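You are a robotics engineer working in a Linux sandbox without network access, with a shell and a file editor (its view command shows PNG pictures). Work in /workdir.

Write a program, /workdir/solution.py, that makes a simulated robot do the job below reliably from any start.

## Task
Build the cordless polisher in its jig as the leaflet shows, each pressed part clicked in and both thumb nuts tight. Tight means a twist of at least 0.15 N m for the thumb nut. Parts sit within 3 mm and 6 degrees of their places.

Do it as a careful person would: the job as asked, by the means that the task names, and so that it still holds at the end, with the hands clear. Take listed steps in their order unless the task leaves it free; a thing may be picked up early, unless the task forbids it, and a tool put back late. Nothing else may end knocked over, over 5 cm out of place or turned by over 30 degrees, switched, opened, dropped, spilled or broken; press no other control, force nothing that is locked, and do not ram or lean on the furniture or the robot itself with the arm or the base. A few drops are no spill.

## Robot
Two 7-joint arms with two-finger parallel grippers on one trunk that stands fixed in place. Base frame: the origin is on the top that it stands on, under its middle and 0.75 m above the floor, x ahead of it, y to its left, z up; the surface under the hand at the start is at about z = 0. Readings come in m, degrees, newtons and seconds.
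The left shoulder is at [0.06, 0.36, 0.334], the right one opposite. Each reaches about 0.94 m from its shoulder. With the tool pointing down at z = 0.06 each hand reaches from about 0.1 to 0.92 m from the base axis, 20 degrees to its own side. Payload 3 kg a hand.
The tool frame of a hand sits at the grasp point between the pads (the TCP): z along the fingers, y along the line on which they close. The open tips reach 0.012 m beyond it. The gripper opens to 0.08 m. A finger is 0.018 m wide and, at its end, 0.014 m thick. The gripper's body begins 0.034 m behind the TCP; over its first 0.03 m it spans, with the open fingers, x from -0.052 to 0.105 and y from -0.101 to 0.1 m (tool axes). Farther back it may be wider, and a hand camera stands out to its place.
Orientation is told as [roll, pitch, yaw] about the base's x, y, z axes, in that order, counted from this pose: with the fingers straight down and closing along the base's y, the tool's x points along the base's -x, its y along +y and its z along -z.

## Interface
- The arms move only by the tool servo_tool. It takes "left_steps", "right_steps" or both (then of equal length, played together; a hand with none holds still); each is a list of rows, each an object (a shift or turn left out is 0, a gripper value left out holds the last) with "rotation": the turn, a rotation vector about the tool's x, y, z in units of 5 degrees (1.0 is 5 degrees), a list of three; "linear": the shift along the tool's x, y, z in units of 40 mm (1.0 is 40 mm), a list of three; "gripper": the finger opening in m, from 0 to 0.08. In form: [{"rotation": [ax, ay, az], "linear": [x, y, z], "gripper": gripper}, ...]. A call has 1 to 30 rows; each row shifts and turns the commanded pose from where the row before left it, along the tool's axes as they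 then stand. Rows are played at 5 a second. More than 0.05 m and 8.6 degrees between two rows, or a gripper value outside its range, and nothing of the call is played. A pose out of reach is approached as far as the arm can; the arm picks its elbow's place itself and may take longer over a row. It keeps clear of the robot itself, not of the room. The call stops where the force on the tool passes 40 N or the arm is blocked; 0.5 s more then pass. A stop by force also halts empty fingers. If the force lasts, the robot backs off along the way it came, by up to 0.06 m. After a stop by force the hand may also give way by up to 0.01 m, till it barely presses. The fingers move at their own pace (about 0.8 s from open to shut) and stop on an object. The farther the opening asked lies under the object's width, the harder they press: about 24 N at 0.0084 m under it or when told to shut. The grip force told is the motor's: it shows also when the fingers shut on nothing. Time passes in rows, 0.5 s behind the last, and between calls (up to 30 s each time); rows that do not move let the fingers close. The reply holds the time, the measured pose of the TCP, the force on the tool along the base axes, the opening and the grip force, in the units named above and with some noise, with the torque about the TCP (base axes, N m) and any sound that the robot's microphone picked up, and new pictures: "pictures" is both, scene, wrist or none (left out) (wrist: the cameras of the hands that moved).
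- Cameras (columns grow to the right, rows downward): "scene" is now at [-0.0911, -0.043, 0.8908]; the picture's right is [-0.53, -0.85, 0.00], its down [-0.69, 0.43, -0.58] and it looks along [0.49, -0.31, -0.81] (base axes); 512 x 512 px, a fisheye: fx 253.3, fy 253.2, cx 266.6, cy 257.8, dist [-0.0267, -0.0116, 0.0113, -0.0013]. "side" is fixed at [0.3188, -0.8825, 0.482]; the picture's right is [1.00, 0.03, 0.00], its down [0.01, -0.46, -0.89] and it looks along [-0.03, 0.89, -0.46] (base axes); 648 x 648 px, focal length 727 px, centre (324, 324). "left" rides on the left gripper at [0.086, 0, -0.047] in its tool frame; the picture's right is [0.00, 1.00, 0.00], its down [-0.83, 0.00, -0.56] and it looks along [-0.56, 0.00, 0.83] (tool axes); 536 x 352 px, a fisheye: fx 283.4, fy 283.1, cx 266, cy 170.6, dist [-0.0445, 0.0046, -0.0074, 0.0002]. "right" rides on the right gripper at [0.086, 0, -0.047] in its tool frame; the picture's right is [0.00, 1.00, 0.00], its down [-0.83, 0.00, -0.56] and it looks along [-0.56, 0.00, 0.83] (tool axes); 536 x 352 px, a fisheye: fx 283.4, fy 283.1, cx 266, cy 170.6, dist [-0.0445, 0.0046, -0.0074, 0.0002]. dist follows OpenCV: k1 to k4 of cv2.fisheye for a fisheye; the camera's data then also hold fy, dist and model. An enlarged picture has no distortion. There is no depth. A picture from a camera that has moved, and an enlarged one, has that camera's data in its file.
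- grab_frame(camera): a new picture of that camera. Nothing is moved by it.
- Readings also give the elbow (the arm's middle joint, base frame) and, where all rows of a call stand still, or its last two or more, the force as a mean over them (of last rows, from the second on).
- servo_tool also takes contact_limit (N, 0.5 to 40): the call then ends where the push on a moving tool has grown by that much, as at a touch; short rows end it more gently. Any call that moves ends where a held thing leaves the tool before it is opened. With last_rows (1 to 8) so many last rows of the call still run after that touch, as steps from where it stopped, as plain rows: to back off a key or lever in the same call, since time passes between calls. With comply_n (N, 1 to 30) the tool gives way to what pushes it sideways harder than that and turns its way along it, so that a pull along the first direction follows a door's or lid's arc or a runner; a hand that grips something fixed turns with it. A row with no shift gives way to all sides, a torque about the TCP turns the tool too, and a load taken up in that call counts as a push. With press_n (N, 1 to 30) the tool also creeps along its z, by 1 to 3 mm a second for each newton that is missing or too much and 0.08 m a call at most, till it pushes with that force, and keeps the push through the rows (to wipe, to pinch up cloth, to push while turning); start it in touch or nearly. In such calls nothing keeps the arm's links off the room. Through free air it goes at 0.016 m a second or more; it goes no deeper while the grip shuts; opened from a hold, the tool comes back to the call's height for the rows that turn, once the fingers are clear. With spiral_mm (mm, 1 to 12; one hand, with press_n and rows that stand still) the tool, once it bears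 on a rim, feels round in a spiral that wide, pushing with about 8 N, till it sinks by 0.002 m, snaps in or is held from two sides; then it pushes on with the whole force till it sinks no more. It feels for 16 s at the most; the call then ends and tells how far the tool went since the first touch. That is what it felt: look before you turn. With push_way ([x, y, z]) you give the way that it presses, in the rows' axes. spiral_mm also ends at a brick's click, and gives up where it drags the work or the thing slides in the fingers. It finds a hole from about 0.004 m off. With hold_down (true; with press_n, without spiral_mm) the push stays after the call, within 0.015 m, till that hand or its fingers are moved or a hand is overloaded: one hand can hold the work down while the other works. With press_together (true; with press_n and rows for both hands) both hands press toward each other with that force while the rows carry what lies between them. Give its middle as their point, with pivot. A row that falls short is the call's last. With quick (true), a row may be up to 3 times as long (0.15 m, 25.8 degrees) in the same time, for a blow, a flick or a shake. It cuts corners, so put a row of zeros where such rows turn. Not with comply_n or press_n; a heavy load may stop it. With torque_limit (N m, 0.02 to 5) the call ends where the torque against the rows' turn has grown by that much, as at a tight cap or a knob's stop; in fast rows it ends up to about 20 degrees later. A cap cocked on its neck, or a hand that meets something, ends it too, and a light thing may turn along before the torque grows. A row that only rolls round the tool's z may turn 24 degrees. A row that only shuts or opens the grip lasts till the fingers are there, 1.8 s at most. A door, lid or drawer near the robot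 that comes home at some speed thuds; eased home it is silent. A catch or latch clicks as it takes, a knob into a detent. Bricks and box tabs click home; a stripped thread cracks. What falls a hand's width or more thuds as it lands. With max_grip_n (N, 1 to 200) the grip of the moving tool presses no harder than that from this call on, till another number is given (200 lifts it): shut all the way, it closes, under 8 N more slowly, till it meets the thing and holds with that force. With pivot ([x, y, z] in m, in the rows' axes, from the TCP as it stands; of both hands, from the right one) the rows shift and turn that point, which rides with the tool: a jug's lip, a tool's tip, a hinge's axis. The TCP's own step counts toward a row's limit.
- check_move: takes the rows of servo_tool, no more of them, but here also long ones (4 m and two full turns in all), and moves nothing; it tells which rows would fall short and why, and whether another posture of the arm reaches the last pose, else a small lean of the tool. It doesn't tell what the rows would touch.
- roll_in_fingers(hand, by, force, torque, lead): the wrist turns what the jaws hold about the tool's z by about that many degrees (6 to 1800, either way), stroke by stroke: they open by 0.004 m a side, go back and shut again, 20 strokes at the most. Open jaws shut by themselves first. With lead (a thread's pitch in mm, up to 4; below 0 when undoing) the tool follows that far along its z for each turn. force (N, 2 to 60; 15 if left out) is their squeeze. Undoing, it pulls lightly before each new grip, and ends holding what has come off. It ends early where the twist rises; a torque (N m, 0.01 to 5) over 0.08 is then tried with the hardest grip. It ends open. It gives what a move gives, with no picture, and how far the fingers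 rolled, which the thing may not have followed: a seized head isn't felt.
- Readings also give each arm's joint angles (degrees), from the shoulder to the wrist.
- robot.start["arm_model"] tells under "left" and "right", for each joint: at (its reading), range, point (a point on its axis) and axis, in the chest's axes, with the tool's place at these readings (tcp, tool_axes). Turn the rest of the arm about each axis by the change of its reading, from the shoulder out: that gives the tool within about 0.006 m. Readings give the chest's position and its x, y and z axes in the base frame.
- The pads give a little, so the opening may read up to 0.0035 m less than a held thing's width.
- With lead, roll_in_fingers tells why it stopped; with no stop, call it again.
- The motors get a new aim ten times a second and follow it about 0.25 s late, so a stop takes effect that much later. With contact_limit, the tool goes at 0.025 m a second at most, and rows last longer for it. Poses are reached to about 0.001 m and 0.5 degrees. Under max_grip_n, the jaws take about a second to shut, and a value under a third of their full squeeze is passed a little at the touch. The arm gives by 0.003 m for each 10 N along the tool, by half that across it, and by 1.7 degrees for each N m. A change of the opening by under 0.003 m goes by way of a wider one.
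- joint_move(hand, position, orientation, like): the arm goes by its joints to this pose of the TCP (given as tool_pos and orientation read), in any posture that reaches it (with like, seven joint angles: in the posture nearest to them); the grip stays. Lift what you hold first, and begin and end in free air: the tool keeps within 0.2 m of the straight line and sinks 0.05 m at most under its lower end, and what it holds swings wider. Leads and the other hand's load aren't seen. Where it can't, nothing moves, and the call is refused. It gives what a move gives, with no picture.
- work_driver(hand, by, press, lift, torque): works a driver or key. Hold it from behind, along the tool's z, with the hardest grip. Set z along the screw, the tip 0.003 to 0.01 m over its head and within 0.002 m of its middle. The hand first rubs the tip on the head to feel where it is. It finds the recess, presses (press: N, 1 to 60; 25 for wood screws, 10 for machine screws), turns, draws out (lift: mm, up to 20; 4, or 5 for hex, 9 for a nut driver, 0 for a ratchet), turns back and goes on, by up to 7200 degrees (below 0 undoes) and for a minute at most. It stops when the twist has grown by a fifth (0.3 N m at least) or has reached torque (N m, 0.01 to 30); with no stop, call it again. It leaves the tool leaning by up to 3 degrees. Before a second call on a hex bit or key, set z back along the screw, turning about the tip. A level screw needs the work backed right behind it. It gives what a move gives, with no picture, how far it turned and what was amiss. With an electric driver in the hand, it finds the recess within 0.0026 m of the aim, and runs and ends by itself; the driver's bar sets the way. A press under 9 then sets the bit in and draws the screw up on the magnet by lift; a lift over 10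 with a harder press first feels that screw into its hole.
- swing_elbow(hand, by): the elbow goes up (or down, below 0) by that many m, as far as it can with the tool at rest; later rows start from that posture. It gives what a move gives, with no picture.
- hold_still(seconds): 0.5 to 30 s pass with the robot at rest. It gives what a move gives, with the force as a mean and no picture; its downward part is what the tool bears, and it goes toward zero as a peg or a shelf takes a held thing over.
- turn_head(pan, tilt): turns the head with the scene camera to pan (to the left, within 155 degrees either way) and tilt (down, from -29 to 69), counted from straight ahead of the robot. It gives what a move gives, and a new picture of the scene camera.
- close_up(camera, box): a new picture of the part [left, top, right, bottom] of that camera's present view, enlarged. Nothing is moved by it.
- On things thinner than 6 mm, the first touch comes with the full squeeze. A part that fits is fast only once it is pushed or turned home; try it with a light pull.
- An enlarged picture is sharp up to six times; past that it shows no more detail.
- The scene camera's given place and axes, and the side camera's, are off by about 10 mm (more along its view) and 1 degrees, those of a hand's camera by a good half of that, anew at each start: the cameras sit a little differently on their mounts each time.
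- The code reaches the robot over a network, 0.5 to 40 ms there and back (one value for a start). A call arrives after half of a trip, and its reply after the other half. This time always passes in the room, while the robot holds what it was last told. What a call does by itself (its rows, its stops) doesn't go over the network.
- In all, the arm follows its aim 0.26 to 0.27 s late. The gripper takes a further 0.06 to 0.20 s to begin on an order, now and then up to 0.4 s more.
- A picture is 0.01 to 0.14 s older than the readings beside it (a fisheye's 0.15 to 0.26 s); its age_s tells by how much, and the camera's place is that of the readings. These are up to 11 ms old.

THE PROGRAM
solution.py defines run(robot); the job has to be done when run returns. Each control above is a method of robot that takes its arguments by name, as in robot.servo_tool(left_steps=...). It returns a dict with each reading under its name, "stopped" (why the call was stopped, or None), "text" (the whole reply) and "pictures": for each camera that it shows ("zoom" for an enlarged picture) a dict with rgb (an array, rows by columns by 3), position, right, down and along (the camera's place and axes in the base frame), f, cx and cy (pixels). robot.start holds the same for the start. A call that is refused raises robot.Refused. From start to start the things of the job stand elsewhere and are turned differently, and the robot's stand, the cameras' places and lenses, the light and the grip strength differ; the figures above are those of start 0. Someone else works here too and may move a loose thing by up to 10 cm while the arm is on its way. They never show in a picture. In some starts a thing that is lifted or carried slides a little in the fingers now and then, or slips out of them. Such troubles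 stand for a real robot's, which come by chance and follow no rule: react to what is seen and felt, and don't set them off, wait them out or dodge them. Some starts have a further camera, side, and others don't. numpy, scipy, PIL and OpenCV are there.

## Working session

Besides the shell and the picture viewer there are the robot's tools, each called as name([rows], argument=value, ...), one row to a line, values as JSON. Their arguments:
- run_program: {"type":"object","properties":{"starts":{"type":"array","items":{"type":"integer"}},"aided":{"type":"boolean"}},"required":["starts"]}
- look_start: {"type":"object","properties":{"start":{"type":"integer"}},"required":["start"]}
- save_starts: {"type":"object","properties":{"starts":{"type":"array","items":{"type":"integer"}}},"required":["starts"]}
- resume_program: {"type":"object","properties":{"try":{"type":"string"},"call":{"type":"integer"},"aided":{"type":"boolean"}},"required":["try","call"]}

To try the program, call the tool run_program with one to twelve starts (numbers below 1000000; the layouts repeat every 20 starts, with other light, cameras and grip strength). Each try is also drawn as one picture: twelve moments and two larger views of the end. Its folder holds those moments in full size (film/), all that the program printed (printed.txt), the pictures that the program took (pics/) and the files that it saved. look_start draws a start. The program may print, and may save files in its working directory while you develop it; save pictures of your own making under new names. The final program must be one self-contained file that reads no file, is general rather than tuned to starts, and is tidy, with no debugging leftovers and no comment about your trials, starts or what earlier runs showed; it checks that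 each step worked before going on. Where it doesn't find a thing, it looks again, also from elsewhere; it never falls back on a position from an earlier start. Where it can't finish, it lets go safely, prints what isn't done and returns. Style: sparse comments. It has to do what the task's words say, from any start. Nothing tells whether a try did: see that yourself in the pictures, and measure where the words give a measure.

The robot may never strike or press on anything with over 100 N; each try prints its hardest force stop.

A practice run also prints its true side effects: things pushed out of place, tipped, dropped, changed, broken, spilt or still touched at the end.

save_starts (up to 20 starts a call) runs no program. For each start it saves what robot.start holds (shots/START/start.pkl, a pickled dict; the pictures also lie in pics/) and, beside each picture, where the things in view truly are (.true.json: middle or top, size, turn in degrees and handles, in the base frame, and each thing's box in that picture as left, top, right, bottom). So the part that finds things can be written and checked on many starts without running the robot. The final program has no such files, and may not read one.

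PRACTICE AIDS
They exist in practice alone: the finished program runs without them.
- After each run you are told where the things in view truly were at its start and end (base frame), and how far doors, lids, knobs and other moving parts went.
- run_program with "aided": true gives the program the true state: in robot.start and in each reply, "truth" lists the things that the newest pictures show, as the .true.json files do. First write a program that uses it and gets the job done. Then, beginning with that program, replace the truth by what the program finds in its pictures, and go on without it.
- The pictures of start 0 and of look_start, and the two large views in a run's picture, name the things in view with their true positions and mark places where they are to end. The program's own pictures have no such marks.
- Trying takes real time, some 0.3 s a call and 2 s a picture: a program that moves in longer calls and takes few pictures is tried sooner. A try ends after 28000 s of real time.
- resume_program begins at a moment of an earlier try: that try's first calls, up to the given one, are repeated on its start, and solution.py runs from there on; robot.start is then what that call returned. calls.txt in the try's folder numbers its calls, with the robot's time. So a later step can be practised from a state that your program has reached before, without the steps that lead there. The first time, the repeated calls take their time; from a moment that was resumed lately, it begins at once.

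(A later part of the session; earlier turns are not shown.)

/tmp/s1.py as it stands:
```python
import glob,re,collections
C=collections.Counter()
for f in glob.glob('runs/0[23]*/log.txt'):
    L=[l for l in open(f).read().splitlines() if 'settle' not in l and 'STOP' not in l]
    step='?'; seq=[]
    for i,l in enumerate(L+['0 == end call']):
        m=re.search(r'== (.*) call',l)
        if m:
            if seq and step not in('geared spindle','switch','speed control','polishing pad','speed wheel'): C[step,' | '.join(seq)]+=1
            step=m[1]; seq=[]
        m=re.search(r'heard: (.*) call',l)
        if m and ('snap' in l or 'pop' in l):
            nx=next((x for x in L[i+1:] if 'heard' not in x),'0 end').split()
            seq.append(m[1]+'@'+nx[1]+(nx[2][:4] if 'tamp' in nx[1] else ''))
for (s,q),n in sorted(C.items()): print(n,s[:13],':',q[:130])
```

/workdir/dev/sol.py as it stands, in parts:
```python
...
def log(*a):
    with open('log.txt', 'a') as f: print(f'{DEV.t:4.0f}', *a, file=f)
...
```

run_program(starts=[0,1,2,3,4,5,6,7,8,9,10,11], aided=true)

```text
start 0: the program ran to its end; ended at 201 s after 238 calls; force stops 0; side effects: none; picture: runs/047_start0/film.png
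truly, at the start (base frame, m): ball bearing middle [0.307, 0.155, 0.012], turned -90.0 degrees; spindle bush middle [0.227, 0.215, 0.012], turned -90.0 degrees; motor middle [0.227, 0.285, 0.017], turned -90.0 degrees; battery pack middle [0.302, 0.355, 0.016], turned -90.0 degrees; top shell middle [0.316, -0.327, 0.018], turned -90.0 degrees; balance ring middle [0.227, 0.355, 0.012], turned -90.0 degrees; geared spindle middle [0.232, 0.155, 0.035], turned -90.0 degrees; speed control middle [0.307, 0.215, 0.028], turned -90.0 degrees; switch middle [0.307, 0.27, 0.028], turned -90.0 degrees; thumb nut middle [0.227, -0.21, 0.012], turned -90.0 degrees; thumb nut middle [0.227, -0.265, 0.012], turned -90.0 degrees; speed wheel middle [0.209, 0.06, 0.012], turned -90.0 degrees; power button middle [0.209, -0.12, 0.012], turned -90.0 degrees; backing plate middle [0.23, -0.345, 0.02], turned -90.0 degrees; polishing pad middle [0.23, -0.43, 0.017], turned -90.0 degrees; white helmet right vent slider middle [0.702, -0.182, 0.246], slid to -0.0 (shut 0.0, open 0.009)
truly, at the end (base frame, m): ball bearing middle [0.272, 0.081, 0.016], turned 45.0 degrees; spindle bush middle [0.227, 0.215, 0.012], turned -90.0 degrees; motor middle [0.227, 0.285, 0.017], turned -90.0 degrees; battery pack middle [0.302, 0.355, 0.016], turned -90.0 degrees; top shell middle [0.316, -0.327, 0.018], turned -90.0 degrees; balance ring middle [0.227, 0.355, 0.012], turned -90.0 degrees; geared spindle middle [0.272, 0.08, 0.039], turned -120.0 degrees; speed control middle [0.307, 0.215, 0.028], turned -90.0 degrees; switch middle [0.272, -0.057, 0.032], turned -90.0 degrees; thumb nut middle [0.227, -0.21, 0.012], turned -90.0 degrees; thumb nut middle [0.227, -0.265, 0.012],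 turned -90.0 degrees; speed wheel middle [0.209, 0.06, 0.012], turned -90.0 degrees; power button middle [0.272, -0.057, 0.051], turned -13.0 degrees; backing plate middle [0.272, 0.08, 0.07], turned -45.0 degrees; polishing pad middle [0.272, 0.08, 0.089], turned -31.0 degrees; polisher housing middle [0.272, -0.03, 0.03], turned -90.0 degrees
truly, parts that move: white helmet right vent slider slides from 0 (shut) to 9 (open) mm: -0 at the start, -0 to -0 on the way, -0 at the end

start 1: the program ran to its end; ended at 281 s after 317 calls; force stops 0; side effects: none; picture: runs/047_start1/film.png
truly, at the start (base frame, m): ball bearing middle [0.307, 0.155, 0.012], turned -90.0 degrees; spindle bush middle [0.227, 0.215, 0.012], turned -90.0 degrees; motor middle [0.227, 0.285, 0.017], turned -90.0 degrees; battery pack middle [0.302, 0.355, 0.016], turned -90.0 degrees; top shell middle [0.316, -0.327, 0.018], turned -90.0 degrees; balance ring middle [0.227, 0.355, 0.012], turned -90.0 degrees; geared spindle middle [0.232, 0.155, 0.035], turned -90.0 degrees; speed control middle [0.307, 0.215, 0.028], turned -90.0 degrees; switch middle [0.307, 0.27, 0.028], turned -90.0 degrees; thumb nut middle [0.227, -0.21, 0.012], turned -90.0 degrees; thumb nut middle [0.227, -0.265, 0.012], turned -90.0 degrees; speed wheel middle [0.209, 0.06, 0.012], turned -90.0 degrees; power button middle [0.209, -0.12, 0.012], turned -90.0 degrees; backing plate middle [0.23, -0.345, 0.02], turned -90.0 degrees; polishing pad middle [0.23, -0.43, 0.017], turned -90.0 degrees; white helmet right vent slider middle [0.702, -0.182, 0.246], slid to -0.0 (shut 0.0, open 0.009)
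truly, at the end (base frame, m): ball bearing middle [0.272, 0.08, 0.016], turned 47.0 degrees; spindle bush middle [0.227, 0.215, 0.012], turned -90.0 degrees; motor middle [0.227, 0.285, 0.017], turned -90.0 degrees; battery pack middle [0.302, 0.355, 0.016], turned -90.0 degrees; top shell middle [0.316, -0.327, 0.018], turned -90.0 degrees; balance ring middle [0.227, 0.355, 0.012], turned -90.0 degrees; geared spindle middle [0.272, 0.08, 0.04], turned -117.0 degrees; speed control middle [0.307, 0.215, 0.028], turned -90.0 degrees; switch middle [0.272, -0.057, 0.032], turned -90.0 degrees; thumb nut middle [0.227, -0.21, 0.012], turned -90.0 degrees; thumb nut middle [0.227, -0.265, 0.012], turned -90.0 degrees; speed wheel middle [0.209, 0.06, 0.012], turned -90.0 degrees; power button middle [0.272, -0.057, 0.051], turned -11.0 degrees; backing plate middle [0.272, 0.08, 0.071], turned -56.0 degrees; polishing pad middle [0.272, 0.08, 0.09], turned -35.0 degrees; polisher housing middle [0.272, -0.03, 0.03], turned -90.0 degrees
truly, parts that move: white helmet right vent slider slides from 0 (shut) to 9 (open) mm: -0 at the start, -0 to -0 on the way, -0 at the end

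start 2: the program ran to its end; ended at 18 s after 17 calls; force stops 0; side effects: none; picture: runs/047_start2/film.png
truly, at the start (base frame, m): ball bearing middle [0.307, 0.155, 0.012], turned -90.0 degrees; spindle bush middle [0.227, 0.215, 0.012], turned -90.0 degrees; motor middle [0.227, 0.285, 0.017], turned -90.0 degrees; battery pack middle [0.302, 0.355, 0.016], turned -90.0 degrees; top shell middle [0.316, -0.327, 0.018], turned -90.0 degrees; balance ring middle [0.227, 0.355, 0.012], turned -90.0 degrees; geared spindle middle [0.232, 0.155, 0.035], turned -90.0 degrees; speed control middle [0.307, 0.215, 0.028], turned -90.0 degrees; switch middle [0.307, 0.27, 0.028], turned -90.0 degrees; thumb nut middle [0.227, -0.21, 0.012], turned -90.0 degrees; thumb nut middle [0.227, -0.265, 0.012], turned -90.0 degrees; speed wheel middle [0.209, 0.06, 0.012], turned -90.0 degrees; power button middle [0.209, -0.12, 0.012], turned -90.0 degrees; backing plate middle [0.23, -0.345, 0.02], turned -90.0 degrees; polishing pad middle [0.23, -0.43, 0.017], turned -90.0 degrees; white helmet right vent slider middle [0.702, -0.182, 0.246], slid to -0.0 (shut 0.0, open 0.009)
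truly, at the end (base frame, m): ball bearing middle [0.308, 0.153, 0.012], turned -90.0 degrees; spindle bush middle [0.227, 0.215, 0.012], turned -90.0 degrees; motor middle [0.227, 0.285, 0.017], turned -90.0 degrees; battery pack middle [0.302, 0.355, 0.016], turned -90.0 degrees; top shell middle [0.316, -0.327, 0.018], turned -90.0 degrees; balance ring middle [0.227, 0.355, 0.012], turned -90.0 degrees; geared spindle middle [0.232, 0.155, 0.035], turned -90.0 degrees; speed control middle [0.307, 0.215, 0.028], turned -90.0 degrees; switch middle [0.307, 0.27, 0.028], turned -90.0 degrees; thumb nut middle [0.227, -0.21, 0.012], turned -90.0 degrees; thumb nut middle [0.227, -0.265, 0.012], turned -90.0 degrees; speed wheel middle [0.209, 0.06, 0.012], turned -90.0 degrees; power button middle [0.209, -0.12, 0.012], turned -90.0 degrees; backing plate middle [0.23, -0.345, 0.02], turned -90.0 degrees; polishing pad middle [0.23, -0.43, 0.017], turned -90.0 degrees; chin strap ring middle [0.451, 0.095, 0.005], turned -90.0 degrees
truly, parts that move: white helmet right vent slider slides from 0 (shut) to 9 (open) mm: -0 at the start, -0 to -0 on the way, -0 at the end

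start 3: the program ran to its end; ended at 240 s after 272 calls; force stops 0; side effects: none; picture: runs/047_start3/film.png
truly, at the start (base frame, m): ball bearing middle [0.307, 0.155, 0.012], turned -90.0 degrees; spindle bush middle [0.227, 0.215, 0.012], turned -90.0 degrees; motor middle [0.227, 0.285, 0.017], turned -90.0 degrees; battery pack middle [0.302, 0.355, 0.016], turned -90.0 degrees; top shell middle [0.316, -0.327, 0.018], turned -90.0 degrees; balance ring middle [0.227, 0.355, 0.012], turned -90.0 degrees; geared spindle middle [0.232, 0.155, 0.035], turned -90.0 degrees; speed control middle [0.307, 0.215, 0.028], turned -90.0 degrees; switch middle [0.307, 0.27, 0.028], turned -90.0 degrees; thumb nut middle [0.227, -0.21, 0.012], turned -90.0 degrees; thumb nut middle [0.227, -0.265, 0.012], turned -90.0 degrees; speed wheel middle [0.209, 0.06, 0.012], turned -90.0 degrees; power button middle [0.209, -0.12, 0.012], turned -90.0 degrees; backing plate middle [0.23, -0.345, 0.02], turned -90.0 degrees; polishing pad middle [0.23, -0.43, 0.017], turned -90.0 degrees; white helmet right vent slider middle [0.702, -0.182, 0.246], slid to -0.0 (shut 0.0, open 0.009)
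truly, at the end (base frame, m): ball bearing middle [0.272, 0.081, 0.016], turned 68.0 degrees; spindle bush middle [0.227, 0.215, 0.012], turned -90.0 degrees; motor middle [0.227, 0.285, 0.017], turned -90.0 degrees; battery pack middle [0.302, 0.355, 0.016], turned -90.0 degrees; top shell middle [0.316, -0.327, 0.018], turned -90.0 degrees; balance ring middle [0.227, 0.355, 0.012], turned -90.0 degrees; geared spindle middle [0.271, 0.08, 0.039], turned -120.0 degrees; speed control middle [0.307, 0.215, 0.028], turned -90.0 degrees; switch middle [0.271, -0.057, 0.032], turned -90.0 degrees; thumb nut middle [0.227, -0.21, 0.012], turned -90.0 degrees; thumb nut middle [0.227, -0.265, 0.012], turned -90.0 degrees; speed wheel middle [0.209, 0.06, 0.012], turned -90.0 degrees; power button middle [0.271, -0.057, 0.051], turned -14.0 degrees; backing plate middle [0.271, 0.08, 0.07], turned -45.0 degrees; polishing pad middle [0.271, 0.08, 0.088], turned -31.0 degrees; polisher housing middle [0.271, -0.03, 0.03], turned -90.0 degrees
truly, parts that move: white helmet right vent slider slides from 0 (shut) to 9 (open) mm: -0 at the start, -0 to -0 on the way, -0 at the end

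start 4: the program ran to its end; ended at 263 s after 313 calls; force stops 0; side effects: none; picture: runs/047_start4/film.png
truly, at the start (base frame, m): ball bearing middle [0.307, 0.155, 0.012], turned -90.0 degrees; spindle bush middle [0.227, 0.215, 0.012], turned -90.0 degrees; motor middle [0.227, 0.285, 0.017], turned -90.0 degrees; battery pack middle [0.302, 0.355, 0.016], turned -90.0 degrees; top shell middle [0.316, -0.327, 0.018], turned -90.0 degrees; balance ring middle [0.227, 0.355, 0.012], turned -90.0 degrees; geared spindle middle [0.232, 0.155, 0.035], turned -90.0 degrees; speed control middle [0.307, 0.215, 0.028], turned -90.0 degrees; switch middle [0.307, 0.27, 0.028], turned -90.0 degrees; thumb nut middle [0.227, -0.21, 0.012], turned -90.0 degrees; thumb nut middle [0.227, -0.265, 0.012], turned -90.0 degrees; speed wheel middle [0.209, 0.06, 0.012], turned -90.0 degrees; power button middle [0.209, -0.12, 0.012], turned -90.0 degrees; backing plate middle [0.23, -0.345, 0.02], turned -90.0 degrees; polishing pad middle [0.23, -0.43, 0.017], turned -90.0 degrees; white helmet right vent slider middle [0.702, -0.182, 0.246], slid to -0.0 (shut 0.0, open 0.009)
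truly, at the end (base frame, m): ball bearing middle [0.272, 0.08, 0.016], turned 78.0 degrees; spindle bush middle [0.227, 0.215, 0.012], turned -90.0 degrees; motor middle [0.227, 0.285, 0.017], turned -90.0 degrees; battery pack middle [0.302, 0.355, 0.016], turned -90.0 degrees; top shell middle [0.316, -0.327, 0.018], turned -90.0 degrees; balance ring middle [0.227, 0.355, 0.012], turned -90.0 degrees; geared spindle middle [0.272, 0.08, 0.039], turned -120.0 degrees; speed control middle [0.307, 0.215, 0.028], turned -90.0 degrees; switch middle [0.272, -0.057, 0.032], turned -90.0 degrees; thumb nut middle [0.227, -0.21, 0.012], turned -90.0 degrees; thumb nut middle [0.227, -0.265, 0.012], turned -90.0 degrees; speed wheel middle [0.209, 0.06, 0.012], turned -90.0 degrees; power button middle [0.272, -0.057, 0.051], turned -13.0 degrees; backing plate middle [0.272, 0.08, 0.07], turned -41.0 degrees; polishing pad middle [0.272, 0.08, 0.089], turned -30.0 degrees; polisher housing middle [0.272, -0.03, 0.03], turned -90.0 degrees
truly, parts that move: white helmet right vent slider slides from 0 (shut) to 9 (open) mm: -0 at the start, -0 to -0 on the way, -0 at the end

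start 5: the program ran to its end; ended at 160 s after 195 calls; force stops 0; side effects: none; picture: runs/047_start5/film.png
truly, at the start (base frame, m): ball bearing middle [0.307, 0.155, 0.012], turned -90.0 degrees; spindle bush middle [0.227, 0.215, 0.012], turned -90.0 degrees; motor middle [0.227, 0.285, 0.017], turned -90.0 degrees; battery pack middle [0.302, 0.355, 0.016], turned -90.0 degrees; top shell middle [0.316, -0.327, 0.018], turned -90.0 degrees; balance ring middle [0.227, 0.355, 0.012], turned -90.0 degrees; geared spindle middle [0.232, 0.155, 0.035], turned -90.0 degrees; speed control middle [0.307, 0.215, 0.028], turned -90.0 degrees; switch middle [0.307, 0.27, 0.028], turned -90.0 degrees; thumb nut middle [0.227, -0.21, 0.012], turned -90.0 degrees; thumb nut middle [0.227, -0.265, 0.012], turned -90.0 degrees; speed wheel middle [0.209, 0.06, 0.012], turned -90.0 degrees; power button middle [0.209, -0.12, 0.012], turned -90.0 degrees; backing plate middle [0.23, -0.345, 0.02], turned -90.0 degrees; polishing pad middle [0.23, -0.43, 0.017], turned -90.0 degrees; red helmet right vent slider middle [0.643, 0.419, 0.207], slid to -0.0 (shut 0.0, open 0.009)
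truly, at the end (base frame, m): ball bearing middle [0.271, 0.08, 0.016], turned 45.0 degrees; spindle bush middle [0.227, 0.215, 0.012], turned -90.0 degrees; motor middle [0.227, 0.285, 0.017], turned -90.0 degrees; battery pack middle [0.302, 0.355, 0.016], turned -90.0 degrees; top shell middle [0.316, -0.327, 0.018], turned -90.0 degrees; balance ring middle [0.227, 0.355, 0.012], turned -90.0 degrees; geared spindle middle [0.271, 0.08, 0.039], turned -121.0 degrees; speed control middle [0.307, 0.215, 0.028], turned -90.0 degrees; switch middle [0.307, 0.27, 0.028], turned -90.0 degrees; thumb nut middle [0.227, -0.21, 0.012], turned -90.0 degrees; thumb nut middle [0.227, -0.265, 0.012], turned -90.0 degrees; speed wheel middle [0.209, 0.06, 0.012], turned -90.0 degrees; power button middle [0.209, -0.12, 0.012], turned -90.0 degrees; backing plate middle [0.271, 0.08, 0.07], turned -12.0 degrees; polishing pad middle [0.271, 0.08, 0.089], turned -30.0 degrees; polisher housing middle [0.272, -0.03, 0.03], turned -90.0 degrees
truly, parts that move: red helmet right vent slider slides from 0 (shut) to 9 (open) mm: -0 at the start, -0 to -0 on the way, -0 at the end; white helmet right vent slider slides from 0 (shut) to 9 (open) mm: -0 at the start, -0 to -0 on the way, -0 at the end

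start 6: the program ran to its end; ended at 172 s after 208 calls; force stops 0; side effects: none; picture: runs/047_start6/film.png
truly, at the start (base frame, m): ball bearing middle [0.307, 0.155, 0.012], turned -90.0 degrees; spindle bush middle [0.227, 0.215, 0.012], turned -90.0 degrees; motor middle [0.227, 0.285, 0.017], turned -90.0 degrees; battery pack middle [0.302, 0.355, 0.016], turned -90.0 degrees; top shell middle [0.316, -0.327, 0.018], turned -90.0 degrees; balance ring middle [0.227, 0.355, 0.012], turned -90.0 degrees; geared spindle middle [0.232, 0.155, 0.035], turned -90.0 degrees; speed control middle [0.307, 0.215, 0.028], turned -90.0 degrees; switch middle [0.307, 0.27, 0.028], turned -90.0 degrees; thumb nut middle [0.227, -0.21, 0.012], turned -90.0 degrees; thumb nut middle [0.227, -0.265, 0.012], turned -90.0 degrees; speed wheel middle [0.209, 0.06, 0.012], turned -90.0 degrees; power button middle [0.209, -0.12, 0.012], turned -90.0 degrees; backing plate middle [0.23, -0.345, 0.02], turned -90.0 degrees; polishing pad middle [0.23, -0.43, 0.017], turned -90.0 degrees; white helmet right vent slider middle [0.702, -0.182, 0.246], slid to -0.0 (shut 0.0, open 0.009)
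truly, at the end (base frame, m): ball bearing middle [0.273, 0.08, 0.016], turned 44.0 degrees; spindle bush middle [0.227, 0.215, 0.012], turned -90.0 degrees; motor middle [0.227, 0.285, 0.017], turned -90.0 degrees; battery pack middle [0.302, 0.355, 0.016], turned -90.0 degrees; top shell middle [0.316, -0.327, 0.018], turned -90.0 degrees; balance ring middle [0.227, 0.355, 0.012], turned -90.0 degrees; geared spindle middle [0.273, 0.081, 0.039], turned -120.0 degrees; speed control middle [0.307, 0.215, 0.028], turned -90.0 degrees; switch middle [0.307, 0.27, 0.028], turned -90.0 degrees; thumb nut middle [0.227, -0.21, 0.012], turned -90.0 degrees; thumb nut middle [0.227, -0.265, 0.012], turned -90.0 degrees; speed wheel middle [0.209, 0.06, 0.012], turned -90.0 degrees; power button middle [0.209, -0.12, 0.012], turned -90.0 degrees; backing plate middle [0.273, 0.081, 0.07], turned -8.0 degrees; polishing pad middle [0.273, 0.081, 0.088], turned -31.0 degrees; polisher housing middle [0.273, -0.029, 0.03], turned -90.0 degrees
truly, parts that move: white helmet right vent slider slides from 0 (shut) to 9 (open) mm: -0 at the start, -0 to -0 on the way, -0 at the end

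start 7: the program ran to its end; ended at 164 s after 205 calls; force stops 0; side effects: none; picture: runs/047_start7/film.png
truly, at the start (base frame, m): ball bearing middle [0.307, 0.155, 0.012], turned -90.0 degrees; spindle bush middle [0.227, 0.215, 0.012], turned -90.0 degrees; motor middle [0.227, 0.285, 0.017], turned -90.0 degrees; battery pack middle [0.302, 0.355, 0.016], turned -90.0 degrees; top shell middle [0.316, -0.327, 0.018], turned -90.0 degrees; balance ring middle [0.227, 0.355, 0.012], turned -90.0 degrees; geared spindle middle [0.232, 0.155, 0.035], turned -90.0 degrees; speed control middle [0.307, 0.215, 0.028], turned -90.0 degrees; switch middle [0.307, 0.27, 0.028], turned -90.0 degrees; thumb nut middle [0.227, -0.21, 0.012], turned -90.0 degrees; thumb nut middle [0.227, -0.265, 0.012], turned -90.0 degrees; speed wheel middle [0.209, 0.06, 0.012], turned -90.0 degrees; power button middle [0.209, -0.12, 0.012], turned -90.0 degrees; backing plate middle [0.23, -0.345, 0.02], turned -90.0 degrees; polishing pad middle [0.23, -0.43, 0.017], turned -90.0 degrees; white helmet right vent slider middle [0.702, -0.182, 0.246], slid to -0.0 (shut 0.0, open 0.009)
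truly, at the end (base frame, m): ball bearing middle [0.272, 0.081, 0.016], turned 47.0 degrees; spindle bush middle [0.227, 0.215, 0.012], turned -90.0 degrees; motor middle [0.227, 0.285, 0.017], turned -90.0 degrees; battery pack middle [0.302, 0.355, 0.016], turned -90.0 degrees; top shell middle [0.316, -0.327, 0.018], turned -90.0 degrees; balance ring middle [0.227, 0.355, 0.012], turned -90.0 degrees; geared spindle middle [0.272, 0.08, 0.039], turned -120.0 degrees; speed control middle [0.307, 0.215, 0.028], turned -90.0 degrees; switch middle [0.307, 0.27, 0.028], turned -90.0 degrees; thumb nut middle [0.227, -0.21, 0.012], turned -90.0 degrees; thumb nut middle [0.227, -0.265, 0.012], turned -90.0 degrees; speed wheel middle [0.209, 0.06, 0.012], turned -90.0 degrees; power button middle [0.209, -0.12, 0.012], turned -90.0 degrees; backing plate middle [0.272, 0.08, 0.07], turned 0.0 degrees; polishing pad middle [0.272, 0.08, 0.088], turned -31.0 degrees; polisher housing middle [0.272, -0.029, 0.03], turned -90.0 degrees
truly, parts that move: white helmet right vent slider slides from 0 (shut) to 9 (open) mm: -0 at the start, -0 to -0 on the way, -0 at the end

start 8: the program ran to its end; ended at 194 s after 241 calls; force stops 0; side effects: none; picture: runs/047_start8/film.png
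truly, at the start (base frame, m): ball bearing middle [0.307, 0.155, 0.012], turned -90.0 degrees; spindle bush middle [0.227, 0.215, 0.012], turned -90.0 degrees; motor middle [0.227, 0.285, 0.017], turned -90.0 degrees; battery pack middle [0.302, 0.355, 0.016], turned -90.0 degrees; top shell middle [0.316, -0.327, 0.018], turned -90.0 degrees; balance ring middle [0.227, 0.355, 0.012], turned -90.0 degrees; geared spindle middle [0.232, 0.155, 0.035], turned -90.0 degrees; speed control middle [0.307, 0.215, 0.028], turned -90.0 degrees; switch middle [0.307, 0.27, 0.028], turned -90.0 degrees; thumb nut middle [0.227, -0.21, 0.012], turned -90.0 degrees; thumb nut middle [0.227, -0.265, 0.012], turned -90.0 degrees; speed wheel middle [0.209, 0.06, 0.012], turned -90.0 degrees; power button middle [0.209, -0.12, 0.012], turned -90.0 degrees; backing plate middle [0.23, -0.345, 0.02], turned -90.0 degrees; polishing pad middle [0.23, -0.43, 0.017], turned -90.0 degrees; white helmet right vent slider middle [0.702, -0.182, 0.246], slid to -0.0 (shut 0.0, open 0.009)
truly, at the end (base frame, m): ball bearing middle [0.272, 0.08, 0.016], turned 43.0 degrees; spindle bush middle [0.227, 0.215, 0.012], turned -90.0 degrees; motor middle [0.227, 0.285, 0.017], turned -90.0 degrees; battery pack middle [0.302, 0.355, 0.016], turned -90.0 degrees; top shell middle [0.316, -0.327, 0.018], turned -90.0 degrees; balance ring middle [0.227, 0.355, 0.012], turned -90.0 degrees; geared spindle middle [0.272, 0.08, 0.039], turned -120.0 degrees; speed control middle [0.307, 0.215, 0.028], turned -90.0 degrees; switch middle [0.307, 0.27, 0.028], turned -90.0 degrees; thumb nut middle [0.227, -0.21, 0.012], turned -90.0 degrees; thumb nut middle [0.227, -0.265, 0.012], turned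 -90.0 degrees; speed wheel middle [0.209, 0.06, 0.012], turned -90.0 degrees; power button middle [0.209, -0.12, 0.012], turned -90.0 degrees; backing plate middle [0.272, 0.08, 0.07], turned 0.0 degrees; polishing pad middle [0.272, 0.08, 0.089], turned -30.0 degrees; polisher housing middle [0.272, -0.03, 0.03], turned -90.0 degrees
truly, parts that move: white helmet right vent slider slides from 0 (shut) to 9 (open) mm: -0 at the start, -0 to -0 on the way, -0 at the end

start 9: the program ran to its end; ended at 184 s after 216 calls; force stops 0; side effects: none; picture: runs/047_start9/film.png
truly, at the start (base frame, m): ball bearing middle [0.307, 0.155, 0.012], turned -90.0 degrees; spindle bush middle [0.227, 0.215, 0.012], turned -90.0 degrees; motor middle [0.227, 0.285, 0.017], turned -90.0 degrees; battery pack middle [0.302, 0.355, 0.016], turned -90.0 degrees; top shell middle [0.316, -0.327, 0.018], turned -90.0 degrees; balance ring middle [0.227, 0.355, 0.012], turned -90.0 degrees; geared spindle middle [0.232, 0.155, 0.035], turned -90.0 degrees; speed control middle [0.307, 0.215, 0.028], turned -90.0 degrees; switch middle [0.307, 0.27, 0.028], turned -90.0 degrees; thumb nut middle [0.227, -0.21, 0.012], turned -90.0 degrees; thumb nut middle [0.227, -0.265, 0.012], turned -90.0 degrees; speed wheel middle [0.209, 0.06, 0.012], turned -90.0 degrees; power button middle [0.209, -0.12, 0.012], turned -90.0 degrees; backing plate middle [0.23, -0.345, 0.02], turned -90.0 degrees; polishing pad middle [0.23, -0.43, 0.017], turned -90.0 degrees; white helmet right vent slider middle [0.702, -0.182, 0.246], slid to -0.0 (shut 0.0, open 0.009)
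truly, at the end (base frame, m): ball bearing middle [0.272, 0.08, 0.016], turned 47.0 degrees; spindle bush middle [0.227, 0.215, 0.012], turned -90.0 degrees; motor middle [0.227, 0.285, 0.017], turned -90.0 degrees; battery pack middle [0.302, 0.355, 0.016], turned -90.0 degrees; top shell middle [0.316, -0.327, 0.018], turned -90.0 degrees; balance ring middle [0.227, 0.355, 0.012], turned -90.0 degrees; geared spindle middle [0.272, 0.08, 0.039], turned -120.0 degrees; speed control middle [0.307, 0.215, 0.028], turned -90.0 degrees; switch middle [0.307, 0.27, 0.028], turned -90.0 degrees; thumb nut middle [0.227, -0.21, 0.012], turned -90.0 degrees; thumb nut middle [0.227, -0.265, 0.012], turned -90.0 degrees; speed wheel middle [0.209, 0.06, 0.012], turned -90.0 degrees; power button middle [0.209, -0.12, 0.012], turned -90.0 degrees; backing plate middle [0.272, 0.08, 0.07], turned -11.0 degrees; polishing pad middle [0.272, 0.08, 0.088], turned -30.0 degrees; polisher housing middle [0.272, -0.03, 0.03], turned -90.0 degrees
truly, parts that move: white helmet right vent slider slides from 0 (shut) to 9 (open) mm: -0 at the start, -0 to -0 on the way, -0 at the end

start 10: the program ran to its end; ended at 160 s after 198 calls; force stops 0; side effects: none; picture: runs/047_start10/film.png
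truly, at the start (base frame, m): ball bearing middle [0.307, 0.155, 0.012], turned -90.0 degrees; spindle bush middle [0.227, 0.215, 0.012], turned -90.0 degrees; motor middle [0.227, 0.285, 0.017], turned -90.0 degrees; battery pack middle [0.302, 0.355, 0.016], turned -90.0 degrees; top shell middle [0.316, -0.327, 0.018], turned -90.0 degrees; balance ring middle [0.227, 0.355, 0.012], turned -90.0 degrees; geared spindle middle [0.232, 0.155, 0.035], turned -90.0 degrees; speed control middle [0.307, 0.215, 0.028], turned -90.0 degrees; switch middle [0.307, 0.27, 0.028], turned -90.0 degrees; thumb nut middle [0.227, -0.21, 0.012], turned -90.0 degrees; thumb nut middle [0.227, -0.265, 0.012], turned -90.0 degrees; speed wheel middle [0.209, 0.06, 0.012], turned -90.0 degrees; power button middle [0.209, -0.12, 0.012], turned -90.0 degrees; backing plate middle [0.23, -0.345, 0.02], turned -90.0 degrees; polishing pad middle [0.23, -0.43, 0.017], turned -90.0 degrees; red helmet right vent slider middle [0.643, 0.419, 0.207], slid to -0.0 (shut 0.0, open 0.009)
truly, at the end (base frame, m): ball bearing middle [0.272, 0.08, 0.016], turned 47.0 degrees; spindle bush middle [0.227, 0.215, 0.012], turned -90.0 degrees; motor middle [0.227, 0.285, 0.017], turned -90.0 degrees; battery pack middle [0.302, 0.355, 0.016], turned -90.0 degrees; top shell middle [0.316, -0.327, 0.018], turned -90.0 degrees; balance ring middle [0.227, 0.355, 0.012], turned -90.0 degrees; geared spindle middle [0.272, 0.08, 0.039], turned -120.0 degrees; speed control middle [0.307, 0.215, 0.028], turned -90.0 degrees; switch middle [0.307, 0.27, 0.028], turned -90.0 degrees; thumb nut middle [0.227, -0.21, 0.012], turned -90.0 degrees; thumb nut middle [0.227, -0.265, 0.012], turned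 -90.0 degrees; speed wheel middle [0.209, 0.06, 0.012], turned -90.0 degrees; power button middle [0.209, -0.12, 0.012], turned -90.0 degrees; backing plate middle [0.272, 0.08, 0.07], turned -14.0 degrees; polishing pad middle [0.272, 0.08, 0.089], turned -30.0 degrees; polisher housing middle [0.272, -0.03, 0.03], turned -90.0 degrees
truly, parts that move: red helmet right vent slider slides from 0 (shut) to 9 (open) mm: -0 at the start, -0 to -0 on the way, -0 at the end; white helmet right vent slider slides from 0 (shut) to 9 (open) mm: -0 at the start, -0 to -0 on the way, -0 at the end

start 11: the program ran to its end; ended at 201 s after 248 calls; force stops 0; side effects: none; picture: runs/047_start11/film.png
truly, at the start (base frame, m): ball bearing middle [0.307, 0.155, 0.012], turned -90.0 degrees; spindle bush middle [0.227, 0.215, 0.012], turned -90.0 degrees; motor middle [0.227, 0.285, 0.017], turned -90.0 degrees; battery pack middle [0.302, 0.355, 0.016], turned -90.0 degrees; top shell middle [0.316, -0.327, 0.018], turned -90.0 degrees; balance ring middle [0.227, 0.355, 0.012], turned -90.0 degrees; geared spindle middle [0.232, 0.155, 0.035], turned -90.0 degrees; speed control middle [0.307, 0.215, 0.028], turned -90.0 degrees; switch middle [0.307, 0.27, 0.028], turned -90.0 degrees; thumb nut middle [0.227, -0.21, 0.012], turned -90.0 degrees; thumb nut middle [0.227, -0.265, 0.012], turned -90.0 degrees; speed wheel middle [0.209, 0.06, 0.012], turned -90.0 degrees; power button middle [0.209, -0.12, 0.012], turned -90.0 degrees; backing plate middle [0.23, -0.345, 0.02], turned -90.0 degrees; polishing pad middle [0.23, -0.43, 0.017], turned -90.0 degrees; red helmet right vent slider middle [0.643, 0.419, 0.207], slid to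 -0.0 (shut 0.0, open 0.009)
truly, at the end (base frame, m): ball bearing middle [0.272, 0.079, 0.016], turned 48.0 degrees; spindle bush middle [0.227, 0.215, 0.012], turned -90.0 degrees; motor middle [0.227, 0.285, 0.017], turned -90.0 degrees; battery pack middle [0.302, 0.355, 0.016], turned -90.0 degrees; top shell middle [0.316, -0.327, 0.018], turned -90.0 degrees; balance ring middle [0.227, 0.355, 0.012], turned -90.0 degrees; geared spindle middle [0.272, 0.079, 0.039], turned -120.0 degrees; speed control middle [0.307, 0.215, 0.028], turned -90.0 degrees; switch middle [0.307, 0.27, 0.028], turned -90.0 degrees; thumb nut middle [0.227, -0.21, 0.012], turned -90.0 degrees; thumb nut middle [0.227, -0.265, 0.012], turned -90.0 degrees; speed wheel middle [0.209, 0.06, 0.012], turned -90.0 degrees; power button middle [0.209, -0.12, 0.012], turned -90.0 degrees; backing plate middle [0.272, 0.079, 0.07], turned 31.0 degrees; polishing pad middle [0.266, 0.079, 0.093], turned -31.0 degrees; polisher housing middle [0.272, -0.031, 0.03], turned -90.0 degrees
truly, parts that move: red helmet right vent slider slides from 0 (shut) to 9 (open) mm: -0 at the start, -0 to -0 on the way, -0 at the end; white helmet visor turns from 0 (shut) to 75 (open) degrees: -0 at the start, -0 to -0 on the way, -0 at the end; white helmet right vent slider slides from 0 (shut) to 9 (open) mm: -0 at the start, -0 to -0 on the way, -0 at the end
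```

```bash
cd /workdir; for k in 0 1 2 3 4 5 6 7 8 9 10 11; do echo "--- $k"; grep -E "thread|press pin|  tap |FAIL|Trouble|Missed|Error" runs/047_start$k/log.txt | cut -c8-130; done
```

```text
--- 0
 thread button [0. 0.] [ 0.19 -0.07] -2.5 False []
 tap button 0 0.6 [-0.2  0.3 -0.3] ['snap']
 thread plate [0. 0.] [ 0.21 -0.08] -1.7 False []
 tap plate 15 1.0 [ 0.1  0.1 -0.1] ['snap']
 thread pad [0. 0.] [-0.29  0.04] 0.1 False []
 tap pad 0 1.6 [ 0.7  0.3 -0.1] ['snap']
--- 1
 thread button [0. 0.] [ 1.06 -0.3 ] -2.4 False []
 tap button 0 0.7 [-0.1 -0.1 -0.5] ['pop', 'snap']
 thread plate [0. 0.] [-2.23 -0.33] -0.3 True []
 thread plate [0. 0.] [ 0.17 -1.17] -2.2 False []
 tap plate 15 0.9 [-1.  -0.1 -0.4] ['snap']
 thread pad [0. 0.] [-0.71 -0.32] -0.1 False []
 tap pad 13 1.6 [-0.2 -0.1  2.3] ['pop', 'snap']
--- 2
IL ) + self.plumb(gently - height, 30))
se Trouble(stopped)
th>.Trouble: stopped in row 5 (right hand): the held thing left the tool; the commanded pose is now the measured one
--- 3
 thread button [0. 0.] [-0.36  0.24] -2.5 False []
 tap button 0 0.4 [-0.3  1.   0.5] ['snap']
 thread plate [0. 0.] [0.25 0.44] -2.2 False []
 tap plate 15 0.7 [-0.2 -0.2  0.1] ['snap']
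 thread pad [0. 0.] [0.01 0.87] 0.2 False []
 tap pad 0 1.6 [ 0.  -0.7  0.5] ['pop', 'snap']
--- 4
 thread button [0. 0.] [-0.02  0.2 ] -2.6 False []
 tap button 0 1.0 [ 0.4 -0.9 -0.1] ['pop', 'snap']
 thread plate [0. 0.] [-0.03 -0.15] -2.6 False []
 tap plate 15 0.6 [-1.6  0.4  0.7] ['snap']
 thread pad [0. 0.] [ 0.97 -0.25] -0.6 False []
 tap pad 13 1.1 [-0.4 -0.3 -0.2] ['snap']
--- 5
 thread plate [0. 0.] [0.23 0.17] -1.7 False []
 tap plate 15 0.6 [0.1 0.3 1.5] ['snap']
 thread pad [0. 0.] [ 0.1  -0.23] -0.4 False []
 tap pad 17 0.8 [-0.4 -0.8  1.4] ['snap']
--- 6
 thread plate [0. 0.] [-1.97 -0.97] 1.2 True []
 thread plate [0. 0.] [ 0.53 -0.73] -2.5 False []
 tap plate 15 0.7 [0.8 0.2 0. ] ['pop', 'snap']
 thread pad [0. 0.] [0.31 1.19] 0.2 False []
 tap pad 0 0.5 [ 0.2 -0.8  0.2] ['snap']
--- 7
 thread plate [0. 0.] [0.73 0.61] -2.7 False []
 tap plate 15 0.4 [-0.3  0.7  0.2] ['pop', 'snap']
 thread pad [0. 0.] [-0.79 -0.79] 0.5 False []
 tap pad 13 0.8 [-0.1  0.4  0.8] ['snap']
--- 8
 thread plate [0. 0.] [-0.17  0.  ] -1.2 True []
 thread plate [0.25 0.  ] [ 1.3  -0.14] -1.9 False ['pop', 'snap']
 press pin -0.2 ['snap']
 thread plate [0.25 0.  ] [0.43 0.13] -1.8 False []
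 tap plate 15 0.8 [ 0.1  0.1 -0.4] ['snap']
 thread pad [0. 0.] [0.22 0.16] 0.0 False []
 tap pad 17 1.3 [0.2 0.1 0.5] ['snap']
--- 9
 thread plate [0. 0.] [0.33 0.14] -2.0 False ['pop']
 press pin -0.4 ['snap']
 thread plate [-0.25  0.  ] [ 0.03 -0.57] -2.5 False []
 tap plate 15 0.7 [0.8 0.  0.5] ['pop', 'snap']
 thread pad [0. 0.] [0.32 0.05] 0.2 False []
 tap pad 0 0.9 [ 0.9  0.9 -0.2] ['snap']
--- 10
 thread plate [0. 0.] [-0.41 -0.3 ] -2.5 False []
 tap plate 15 0.6 [-0.7  1.   2.8] ['snap']
 thread pad [0. 0.] [-0.13  0.02] -0.4 False []
 tap pad 13 1.0 [-0.7  0.4  0.8] ['snap']
--- 11
 thread plate [0. 0.] [1.3  1.11] -2.3 False ['pop']
 press pin 0.1 ['snap']
 thread plate [0. 0.] [-0.67 -0.29] -1.1 True []
 thread plate [0.25 0.  ] [0.26 0.71] -2.1 False []
 tap plate 15 0.9 [-0.8  0.5  1.1] ['snap']
 thread pad [0. 0.] [-0.08  1.04] 0.3 False []
 tap pad 17 4.4 [ 0.   2.3 10. ] ['pop']
IL in do
se Trouble(f'the {step.name} is not in its place')
th>.Trouble: the polishing pad is not in its place
```

```bash
cd /workdir; python - <<'E'
import re,glob,numpy as np
num=r'-?\d+\.?\d*'
for k in range(12):
    buf=[]
    for l in open(f'runs/047_start{k}/log.txt'):
        if 'creep' in l: buf.append([float(x) for x in re.findall(num,l.split('creep')[1])])
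        elif ' tap ' in l or ' thread ' in l:
            b=np.array(buf); buf=[]
            if len(b) and (' tap ' in l or k in (1,6,11)):
                o=b[-1,1:3] if ' tap ' in l else b[0,1:3]
                sel=b[-5:] if ' tap ' in l else b[::3]
                print(k,' '.join(l.split()[1:4])[:14],'POP' if 'pop' in l else '   ',' | '.join(f"{r[0]-2.5*(' tap ' in l):.1f} ({r[1]-o[0]:.1f},{r[2]-o[1]:.1f}) {r[5]:.1f}" for r in sel))
E
```

```text
0 tap button 0     2.7 (0.0,-0.1) 0.0 | 2.7 (0.0,-0.1) 0.6 | 1.8 (0.1,-0.1) 0.2 | 1.8 (0.1,-0.1) -0.5 | 0.6 (0.0,0.0) -0.3
0 tap plate 15     3.1 (0.0,-0.1) -0.1 | 2.1 (0.1,0.0) -0.1 | 2.1 (0.1,0.1) -0.1 | 2.1 (0.1,0.1) -0.4 | 1.0 (0.0,0.0) -0.1
0 tap pad 0     2.4 (-0.3,0.0) -0.1 | 2.5 (-0.2,0.0) -1.0 | 2.5 (-0.2,0.0) -1.0 | 1.6 (0.0,0.0) -0.1
1 thread button      4.8 (0.0,0.0) 0.9 | 3.1 (-0.1,0.1) 0.1 | 1.6 (0.0,-0.1) -0.2 | 0.6 (-0.2,-0.2) 0.0 | 0.8 (-0.1,-0.2) -0.4
1 tap button 0 POP 2.7 (0.4,1.1) -0.4 | 1.8 (0.5,0.8) 0.1 | 1.8 (0.4,0.9) 0.6 | 1.8 (0.4,0.9) -0.2 | 0.7 (0.0,0.0) -0.5
1 thread plate [     3.9 (0.0,0.0) -0.3 | 2.9 (-1.6,-0.3) 0.1 | 1.7 (-0.8,-0.9) -0.8
1 thread plate [     3.6 (0.0,0.0) -0.3 | 2.8 (0.2,0.2) -0.2 | 1.6 (0.3,0.3) -0.2 | 0.5 (0.3,0.1) 0.2 | 0.5 (0.3,0.1) 0.0
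1 tap plate 15     2.1 (-0.1,-0.2) 0.3 | 2.0 (-0.3,-0.1) -1.1 | 0.9 (0.0,0.0) -0.4
1 thread pad [0.     1.5 (0.0,0.0) 0.7 | 0.4 (-1.5,-0.3) -0.3 | -0.6 (-0.8,-1.0) 0.6
1 tap pad 13 POP 2.8 (-0.2,0.3) -0.6 | 2.8 (-0.2,0.3) 0.7 | 2.2 (-0.2,0.3) 2.1 | 2.1 (-0.3,0.3) 1.0 | 1.6 (0.0,0.0) 2.3
3 tap button 0     2.5 (-0.2,-0.8) 0.3 | 2.5 (-0.2,-0.8) 0.7 | 1.8 (-0.1,-1.0) -0.2 | 1.8 (-0.1,-0.9) 0.5 | 0.4 (0.0,0.0) 0.5
3 tap plate 15     2.7 (-0.2,0.0) 0.8 | 1.7 (-0.2,-0.2) 0.7 | 0.7 (0.0,0.0) 0.1
3 tap pad 0 POP 2.1 (-0.7,-0.3) -0.7 | 2.1 (-0.6,0.3) 0.5 | 2.1 (-0.7,0.2) 0.6 | 1.6 (0.0,0.0) 0.5
4 tap button 0 POP 2.7 (-0.2,0.8) -0.3 | 3.1 (-0.8,-0.4) -0.2 | 1.9 (0.0,0.0) -0.1 | 1.8 (-0.1,1.0) 0.4 | 1.0 (0.0,0.0) -0.1
4 tap plate 15     1.6 (0.6,-0.6) 1.3 | 1.8 (-0.5,0.2) 1.0 | 1.8 (-0.4,0.2) 0.8 | 1.5 (0.2,0.3) 2.0 | 0.6 (0.0,0.0) 0.7
4 tap pad 13     2.0 (0.7,0.4) 0.2 | 2.0 (0.7,0.4) -0.6 | 2.0 (0.7,0.4) -0.2 | 2.3 (-0.2,-0.1) 0.7 | 1.1 (0.0,0.0) -0.2
5 tap plate 15     1.4 (-0.3,-0.5) 0.2 | 1.3 (-0.3,-0.4) 2.0 | 1.3 (-0.2,-0.4) 1.6 | 1.3 (-0.2,-0.4) 1.3 | 0.6 (0.0,0.0) 1.5
5 tap pad 17     2.4 (0.1,0.2) -0.4 | 1.6 (0.2,0.1) 1.2 | 1.6 (0.2,0.1) 1.3 | 1.6 (0.2,0.1) 0.9 | 0.8 (0.0,0.0) 1.4
6 thread plate [     3.5 (0.0,0.0) 0.6 | 3.6 (2.0,-0.1) -0.5 | 3.3 (1.4,-0.9) 0.2
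6 thread plate [     3.4 (0.0,0.0) 0.1 | 2.5 (-0.9,0.4) -0.2 | 2.3 (-0.1,0.0) -0.1 | 0.2 (0.1,0.1) -0.4 | 0.4 (0.4,0.9) 0.0
6 tap plate 15 POP 1.5 (0.0,0.2) 2.2 | 1.6 (0.0,0.1) 1.7 | 1.6 (0.1,0.1) 2.3 | 1.6 (0.1,0.1) 1.9 | 0.7 (0.0,0.0) 0.0
6 thread pad [0.     0.9 (0.0,0.0) 0.1
6 tap pad 0     1.7 (-0.2,0.0) -0.7 | 2.6 (0.4,-0.5) -1.2 | 1.6 (0.3,0.3) 1.2 | 1.7 (0.8,1.0) 0.9 | 0.5 (0.0,0.0) 0.2
7 tap plate 15 POP 1.5 (0.1,-1.2) 2.7 | 1.5 (0.1,-1.1) 1.8 | 1.5 (0.1,-1.2) 2.1 | 1.5 (0.1,-1.2) 2.2 | 0.4 (0.0,0.0) 0.2
7 tap pad 13     2.2 (-0.1,0.2) -0.1 | 1.3 (1.2,1.0) 0.8 | 1.3 (1.2,1.0) 1.1 | 1.5 (0.4,0.1) -0.1 | 0.8 (0.0,0.0) 0.8
8 tap plate 15     2.6 (0.2,-0.1) 0.2 | 2.6 (0.2,-0.1) 0.2 | 1.6 (0.2,-0.2) 0.2 | 1.6 (0.2,-0.2) 0.6 | 0.8 (0.0,0.0) -0.4
8 tap pad 17     2.3 (0.1,-0.1) -0.2 | 2.2 (0.1,-0.1) -0.7 | 1.3 (0.0,0.0) 0.5
9 tap plate 15 POP 1.4 (-0.2,-0.1) 2.7 | 1.5 (-0.1,-0.1) 1.0 | 1.5 (-0.1,-0.1) 2.6 | 1.5 (-0.1,-0.1) 1.2 | 0.7 (0.0,0.0) 0.5
9 tap pad 0     3.1 (-0.1,1.2) 0.3 | 2.0 (-0.1,1.2) -0.6 | 2.0 (-0.1,1.2) 0.8 | 1.9 (-0.2,0.1) -0.8 | 0.9 (0.0,0.0) -0.2
10 tap plate 15     2.5 (-0.3,0.0) 1.1 | 2.5 (-0.3,0.0) -0.4 | 1.5 (-0.1,-0.2) 2.5 | 1.5 (-0.1,-0.1) 3.2 | 0.6 (0.0,0.0) 2.8
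10 tap pad 13     2.1 (0.1,0.0) 0.7 | 2.1 (0.2,0.1) -0.4 | 2.1 (0.2,0.1) 0.1 | 2.1 (0.2,0.1) -0.6 | 1.0 (0.0,0.0) 0.8
11 thread plate [ POP 2.6 (0.0,0.0) 0.5 | 1.5 (-1.2,0.4) 0.2 | 0.7 (-1.1,0.0) 1.7
11 thread plate [     3.7 (0.0,0.0) -0.1 | 2.4 (0.0,0.0) -0.5 | 1.3 (-0.1,-0.2) 0.5
11 thread plate [     2.5 (0.0,0.0) 0.2 | 1.2 (-0.1,0.0) -0.2 | 0.3 (-0.1,0.0) 1.0 | 0.3 (-0.1,0.0) -0.1
11 tap plate 15     3.1 (0.9,0.5) -0.1 | 1.9 (0.7,0.5) 0.1 | 1.8 (0.7,0.5) 0.0 | 0.9 (0.0,0.0) 1.1
11 thread pad [0.     1.8 (0.0,0.0) 0.2 | 0.8 (1.5,-0.7) -0.6 | 0.7 (1.5,-0.7) -0.5
11 tap pad 17 POP 4.5 (-0.5,2.1) 3.5 | 4.5 (-0.6,2.1) 3.8 | 4.5 (-0.6,2.1) 3.1 | 4.6 (-0.3,0.8) 6.9 | 4.4 (0.0,0.0) 10.0
```

```bash
cd /workdir; sed "s/if seq and step not in(.*): C/if seq and step in('polishing pad','speed wheel','switch','speed control','geared spindle'): C/" /tmp/s1.py > /tmp/s2.py; python /tmp/s2.py | sort -k2 | cut -c1-150; grep -v -E "settle|plan|carry|grip \[" runs/043_start10/log.txt | tail -52 | cut -c1-170
```

```text
8 geared spindl : snap@SPIRAL
1 geared spindl : snap@TROUBLE
83 geared spindl : snap@seat
1 geared spindl : snap@tampspin
2 polishing pad : snap@SPIRAL
4 polishing pad : snap@entry
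43 polishing pad : snap@seat
5 polishing pad : snap@seat | pop@PULL
2 polishing pad : snap@seat | pop@PULL | pop@PULL
14 speed control : snap@SPIRAL
60 speed control : snap@seat
1 speed control : snap@tampspee
17 speed wheel : snap@SPIRAL
49 speed wheel : snap@seat
1 speed wheel : snap@seat | pop@placed
1 speed wheel : snap@seat | pop@placed | snap@tampwhee
17 switch : snap@SPIRAL
57 switch : snap@seat
1 switch : snap@tampswit
   8 == ball bearing 4
  24    entry -0.2 4 True [-0.5 -0.5 -0.2]
  25    entry -0.4 8 False [-0.8 -1.7  6.2]
  27    seat 3.8 [-2.6 -2.6  6.1]
  33    tamp bearing 8 -0.1 [-0.8 -0.1  0.4]
  34 == geared spindle 28
  50    entry -3.6 4 False [ 0.6 -0.5 -0.1]
  53    *** heard: snap call 44
  53    seat 0.0 [0.  1.3 6.3]
  91 ENTRY -2.0 False [-1.2  1.   0.5] []
  93 OPEN [] {'spindle': [272.0, 80.0, 39.0, 0], 'g plate': [272.0, 80.0, 71.0, 0], 'ing pad': [230.0, -430.0, 17.0, 0]}
 121 ENTRY -3.3 False [ 0.   0.1 -1.2] []
 122 OPEN [] {'spindle': [272.0, 80.0, 39.0, 0], 'g plate': [272.0, 80.0, 71.0, 0], 'ing pad': [272.0, 79.0, 91.0, 0]}
 142    *** heard: snap call 173
 151    *** heard: pop call 179
 152 CREEP top 105.5 
      110.8[ 0.4  0.1 -0.3]
      109.8[0.3 0.2 0.4]
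      109.8[-0.9 -0.2 -0.2]
      108.6[-1.   0.3  0.7]
      108.6[1.1 0.1 0.9]
      108.6[0.7 0.4 0.1]
      107.8[-0.6 -0.3  1. ]
      107.8[-0.6  0.2  1.8]
      107.1[0.4 0.  0.6]['snap']
      107.1[-0.1 -0.8  0.5]
      106.7[-0.4  0.7  3.7]
      106.7[-0.7  0.8  3. ]
      106.7[-0.1 -0.1  3. ]
      105.9[-1.3 -0.1  1.8]
      105.5[0.2 0.1 1.7]['pop']
      105.5[-0.1  0.   2.1]
 153 UP [] {'spindle': [272.0, 80.0, 39.0, 0], 'g plate': [272.0, 79.0, 70.0, 0], 'ing pad': [272.0, 79.0, 88.0, 0]}
 161 REGRIP 53.699999999999996 []
 163    *** heard: snap call 190
 163 LIFT [-0.1  0.4  0.3] ['snap'] {'spindle': [272.0, 79.0, 39.0, 0], 'g plate': [272.0, 79.0, 74.0, 0], 'ing pad': [272.0, 79.0, 93.0, 0]}
 165    *** heard: pop call 192
 165 BACK ['pop']
```

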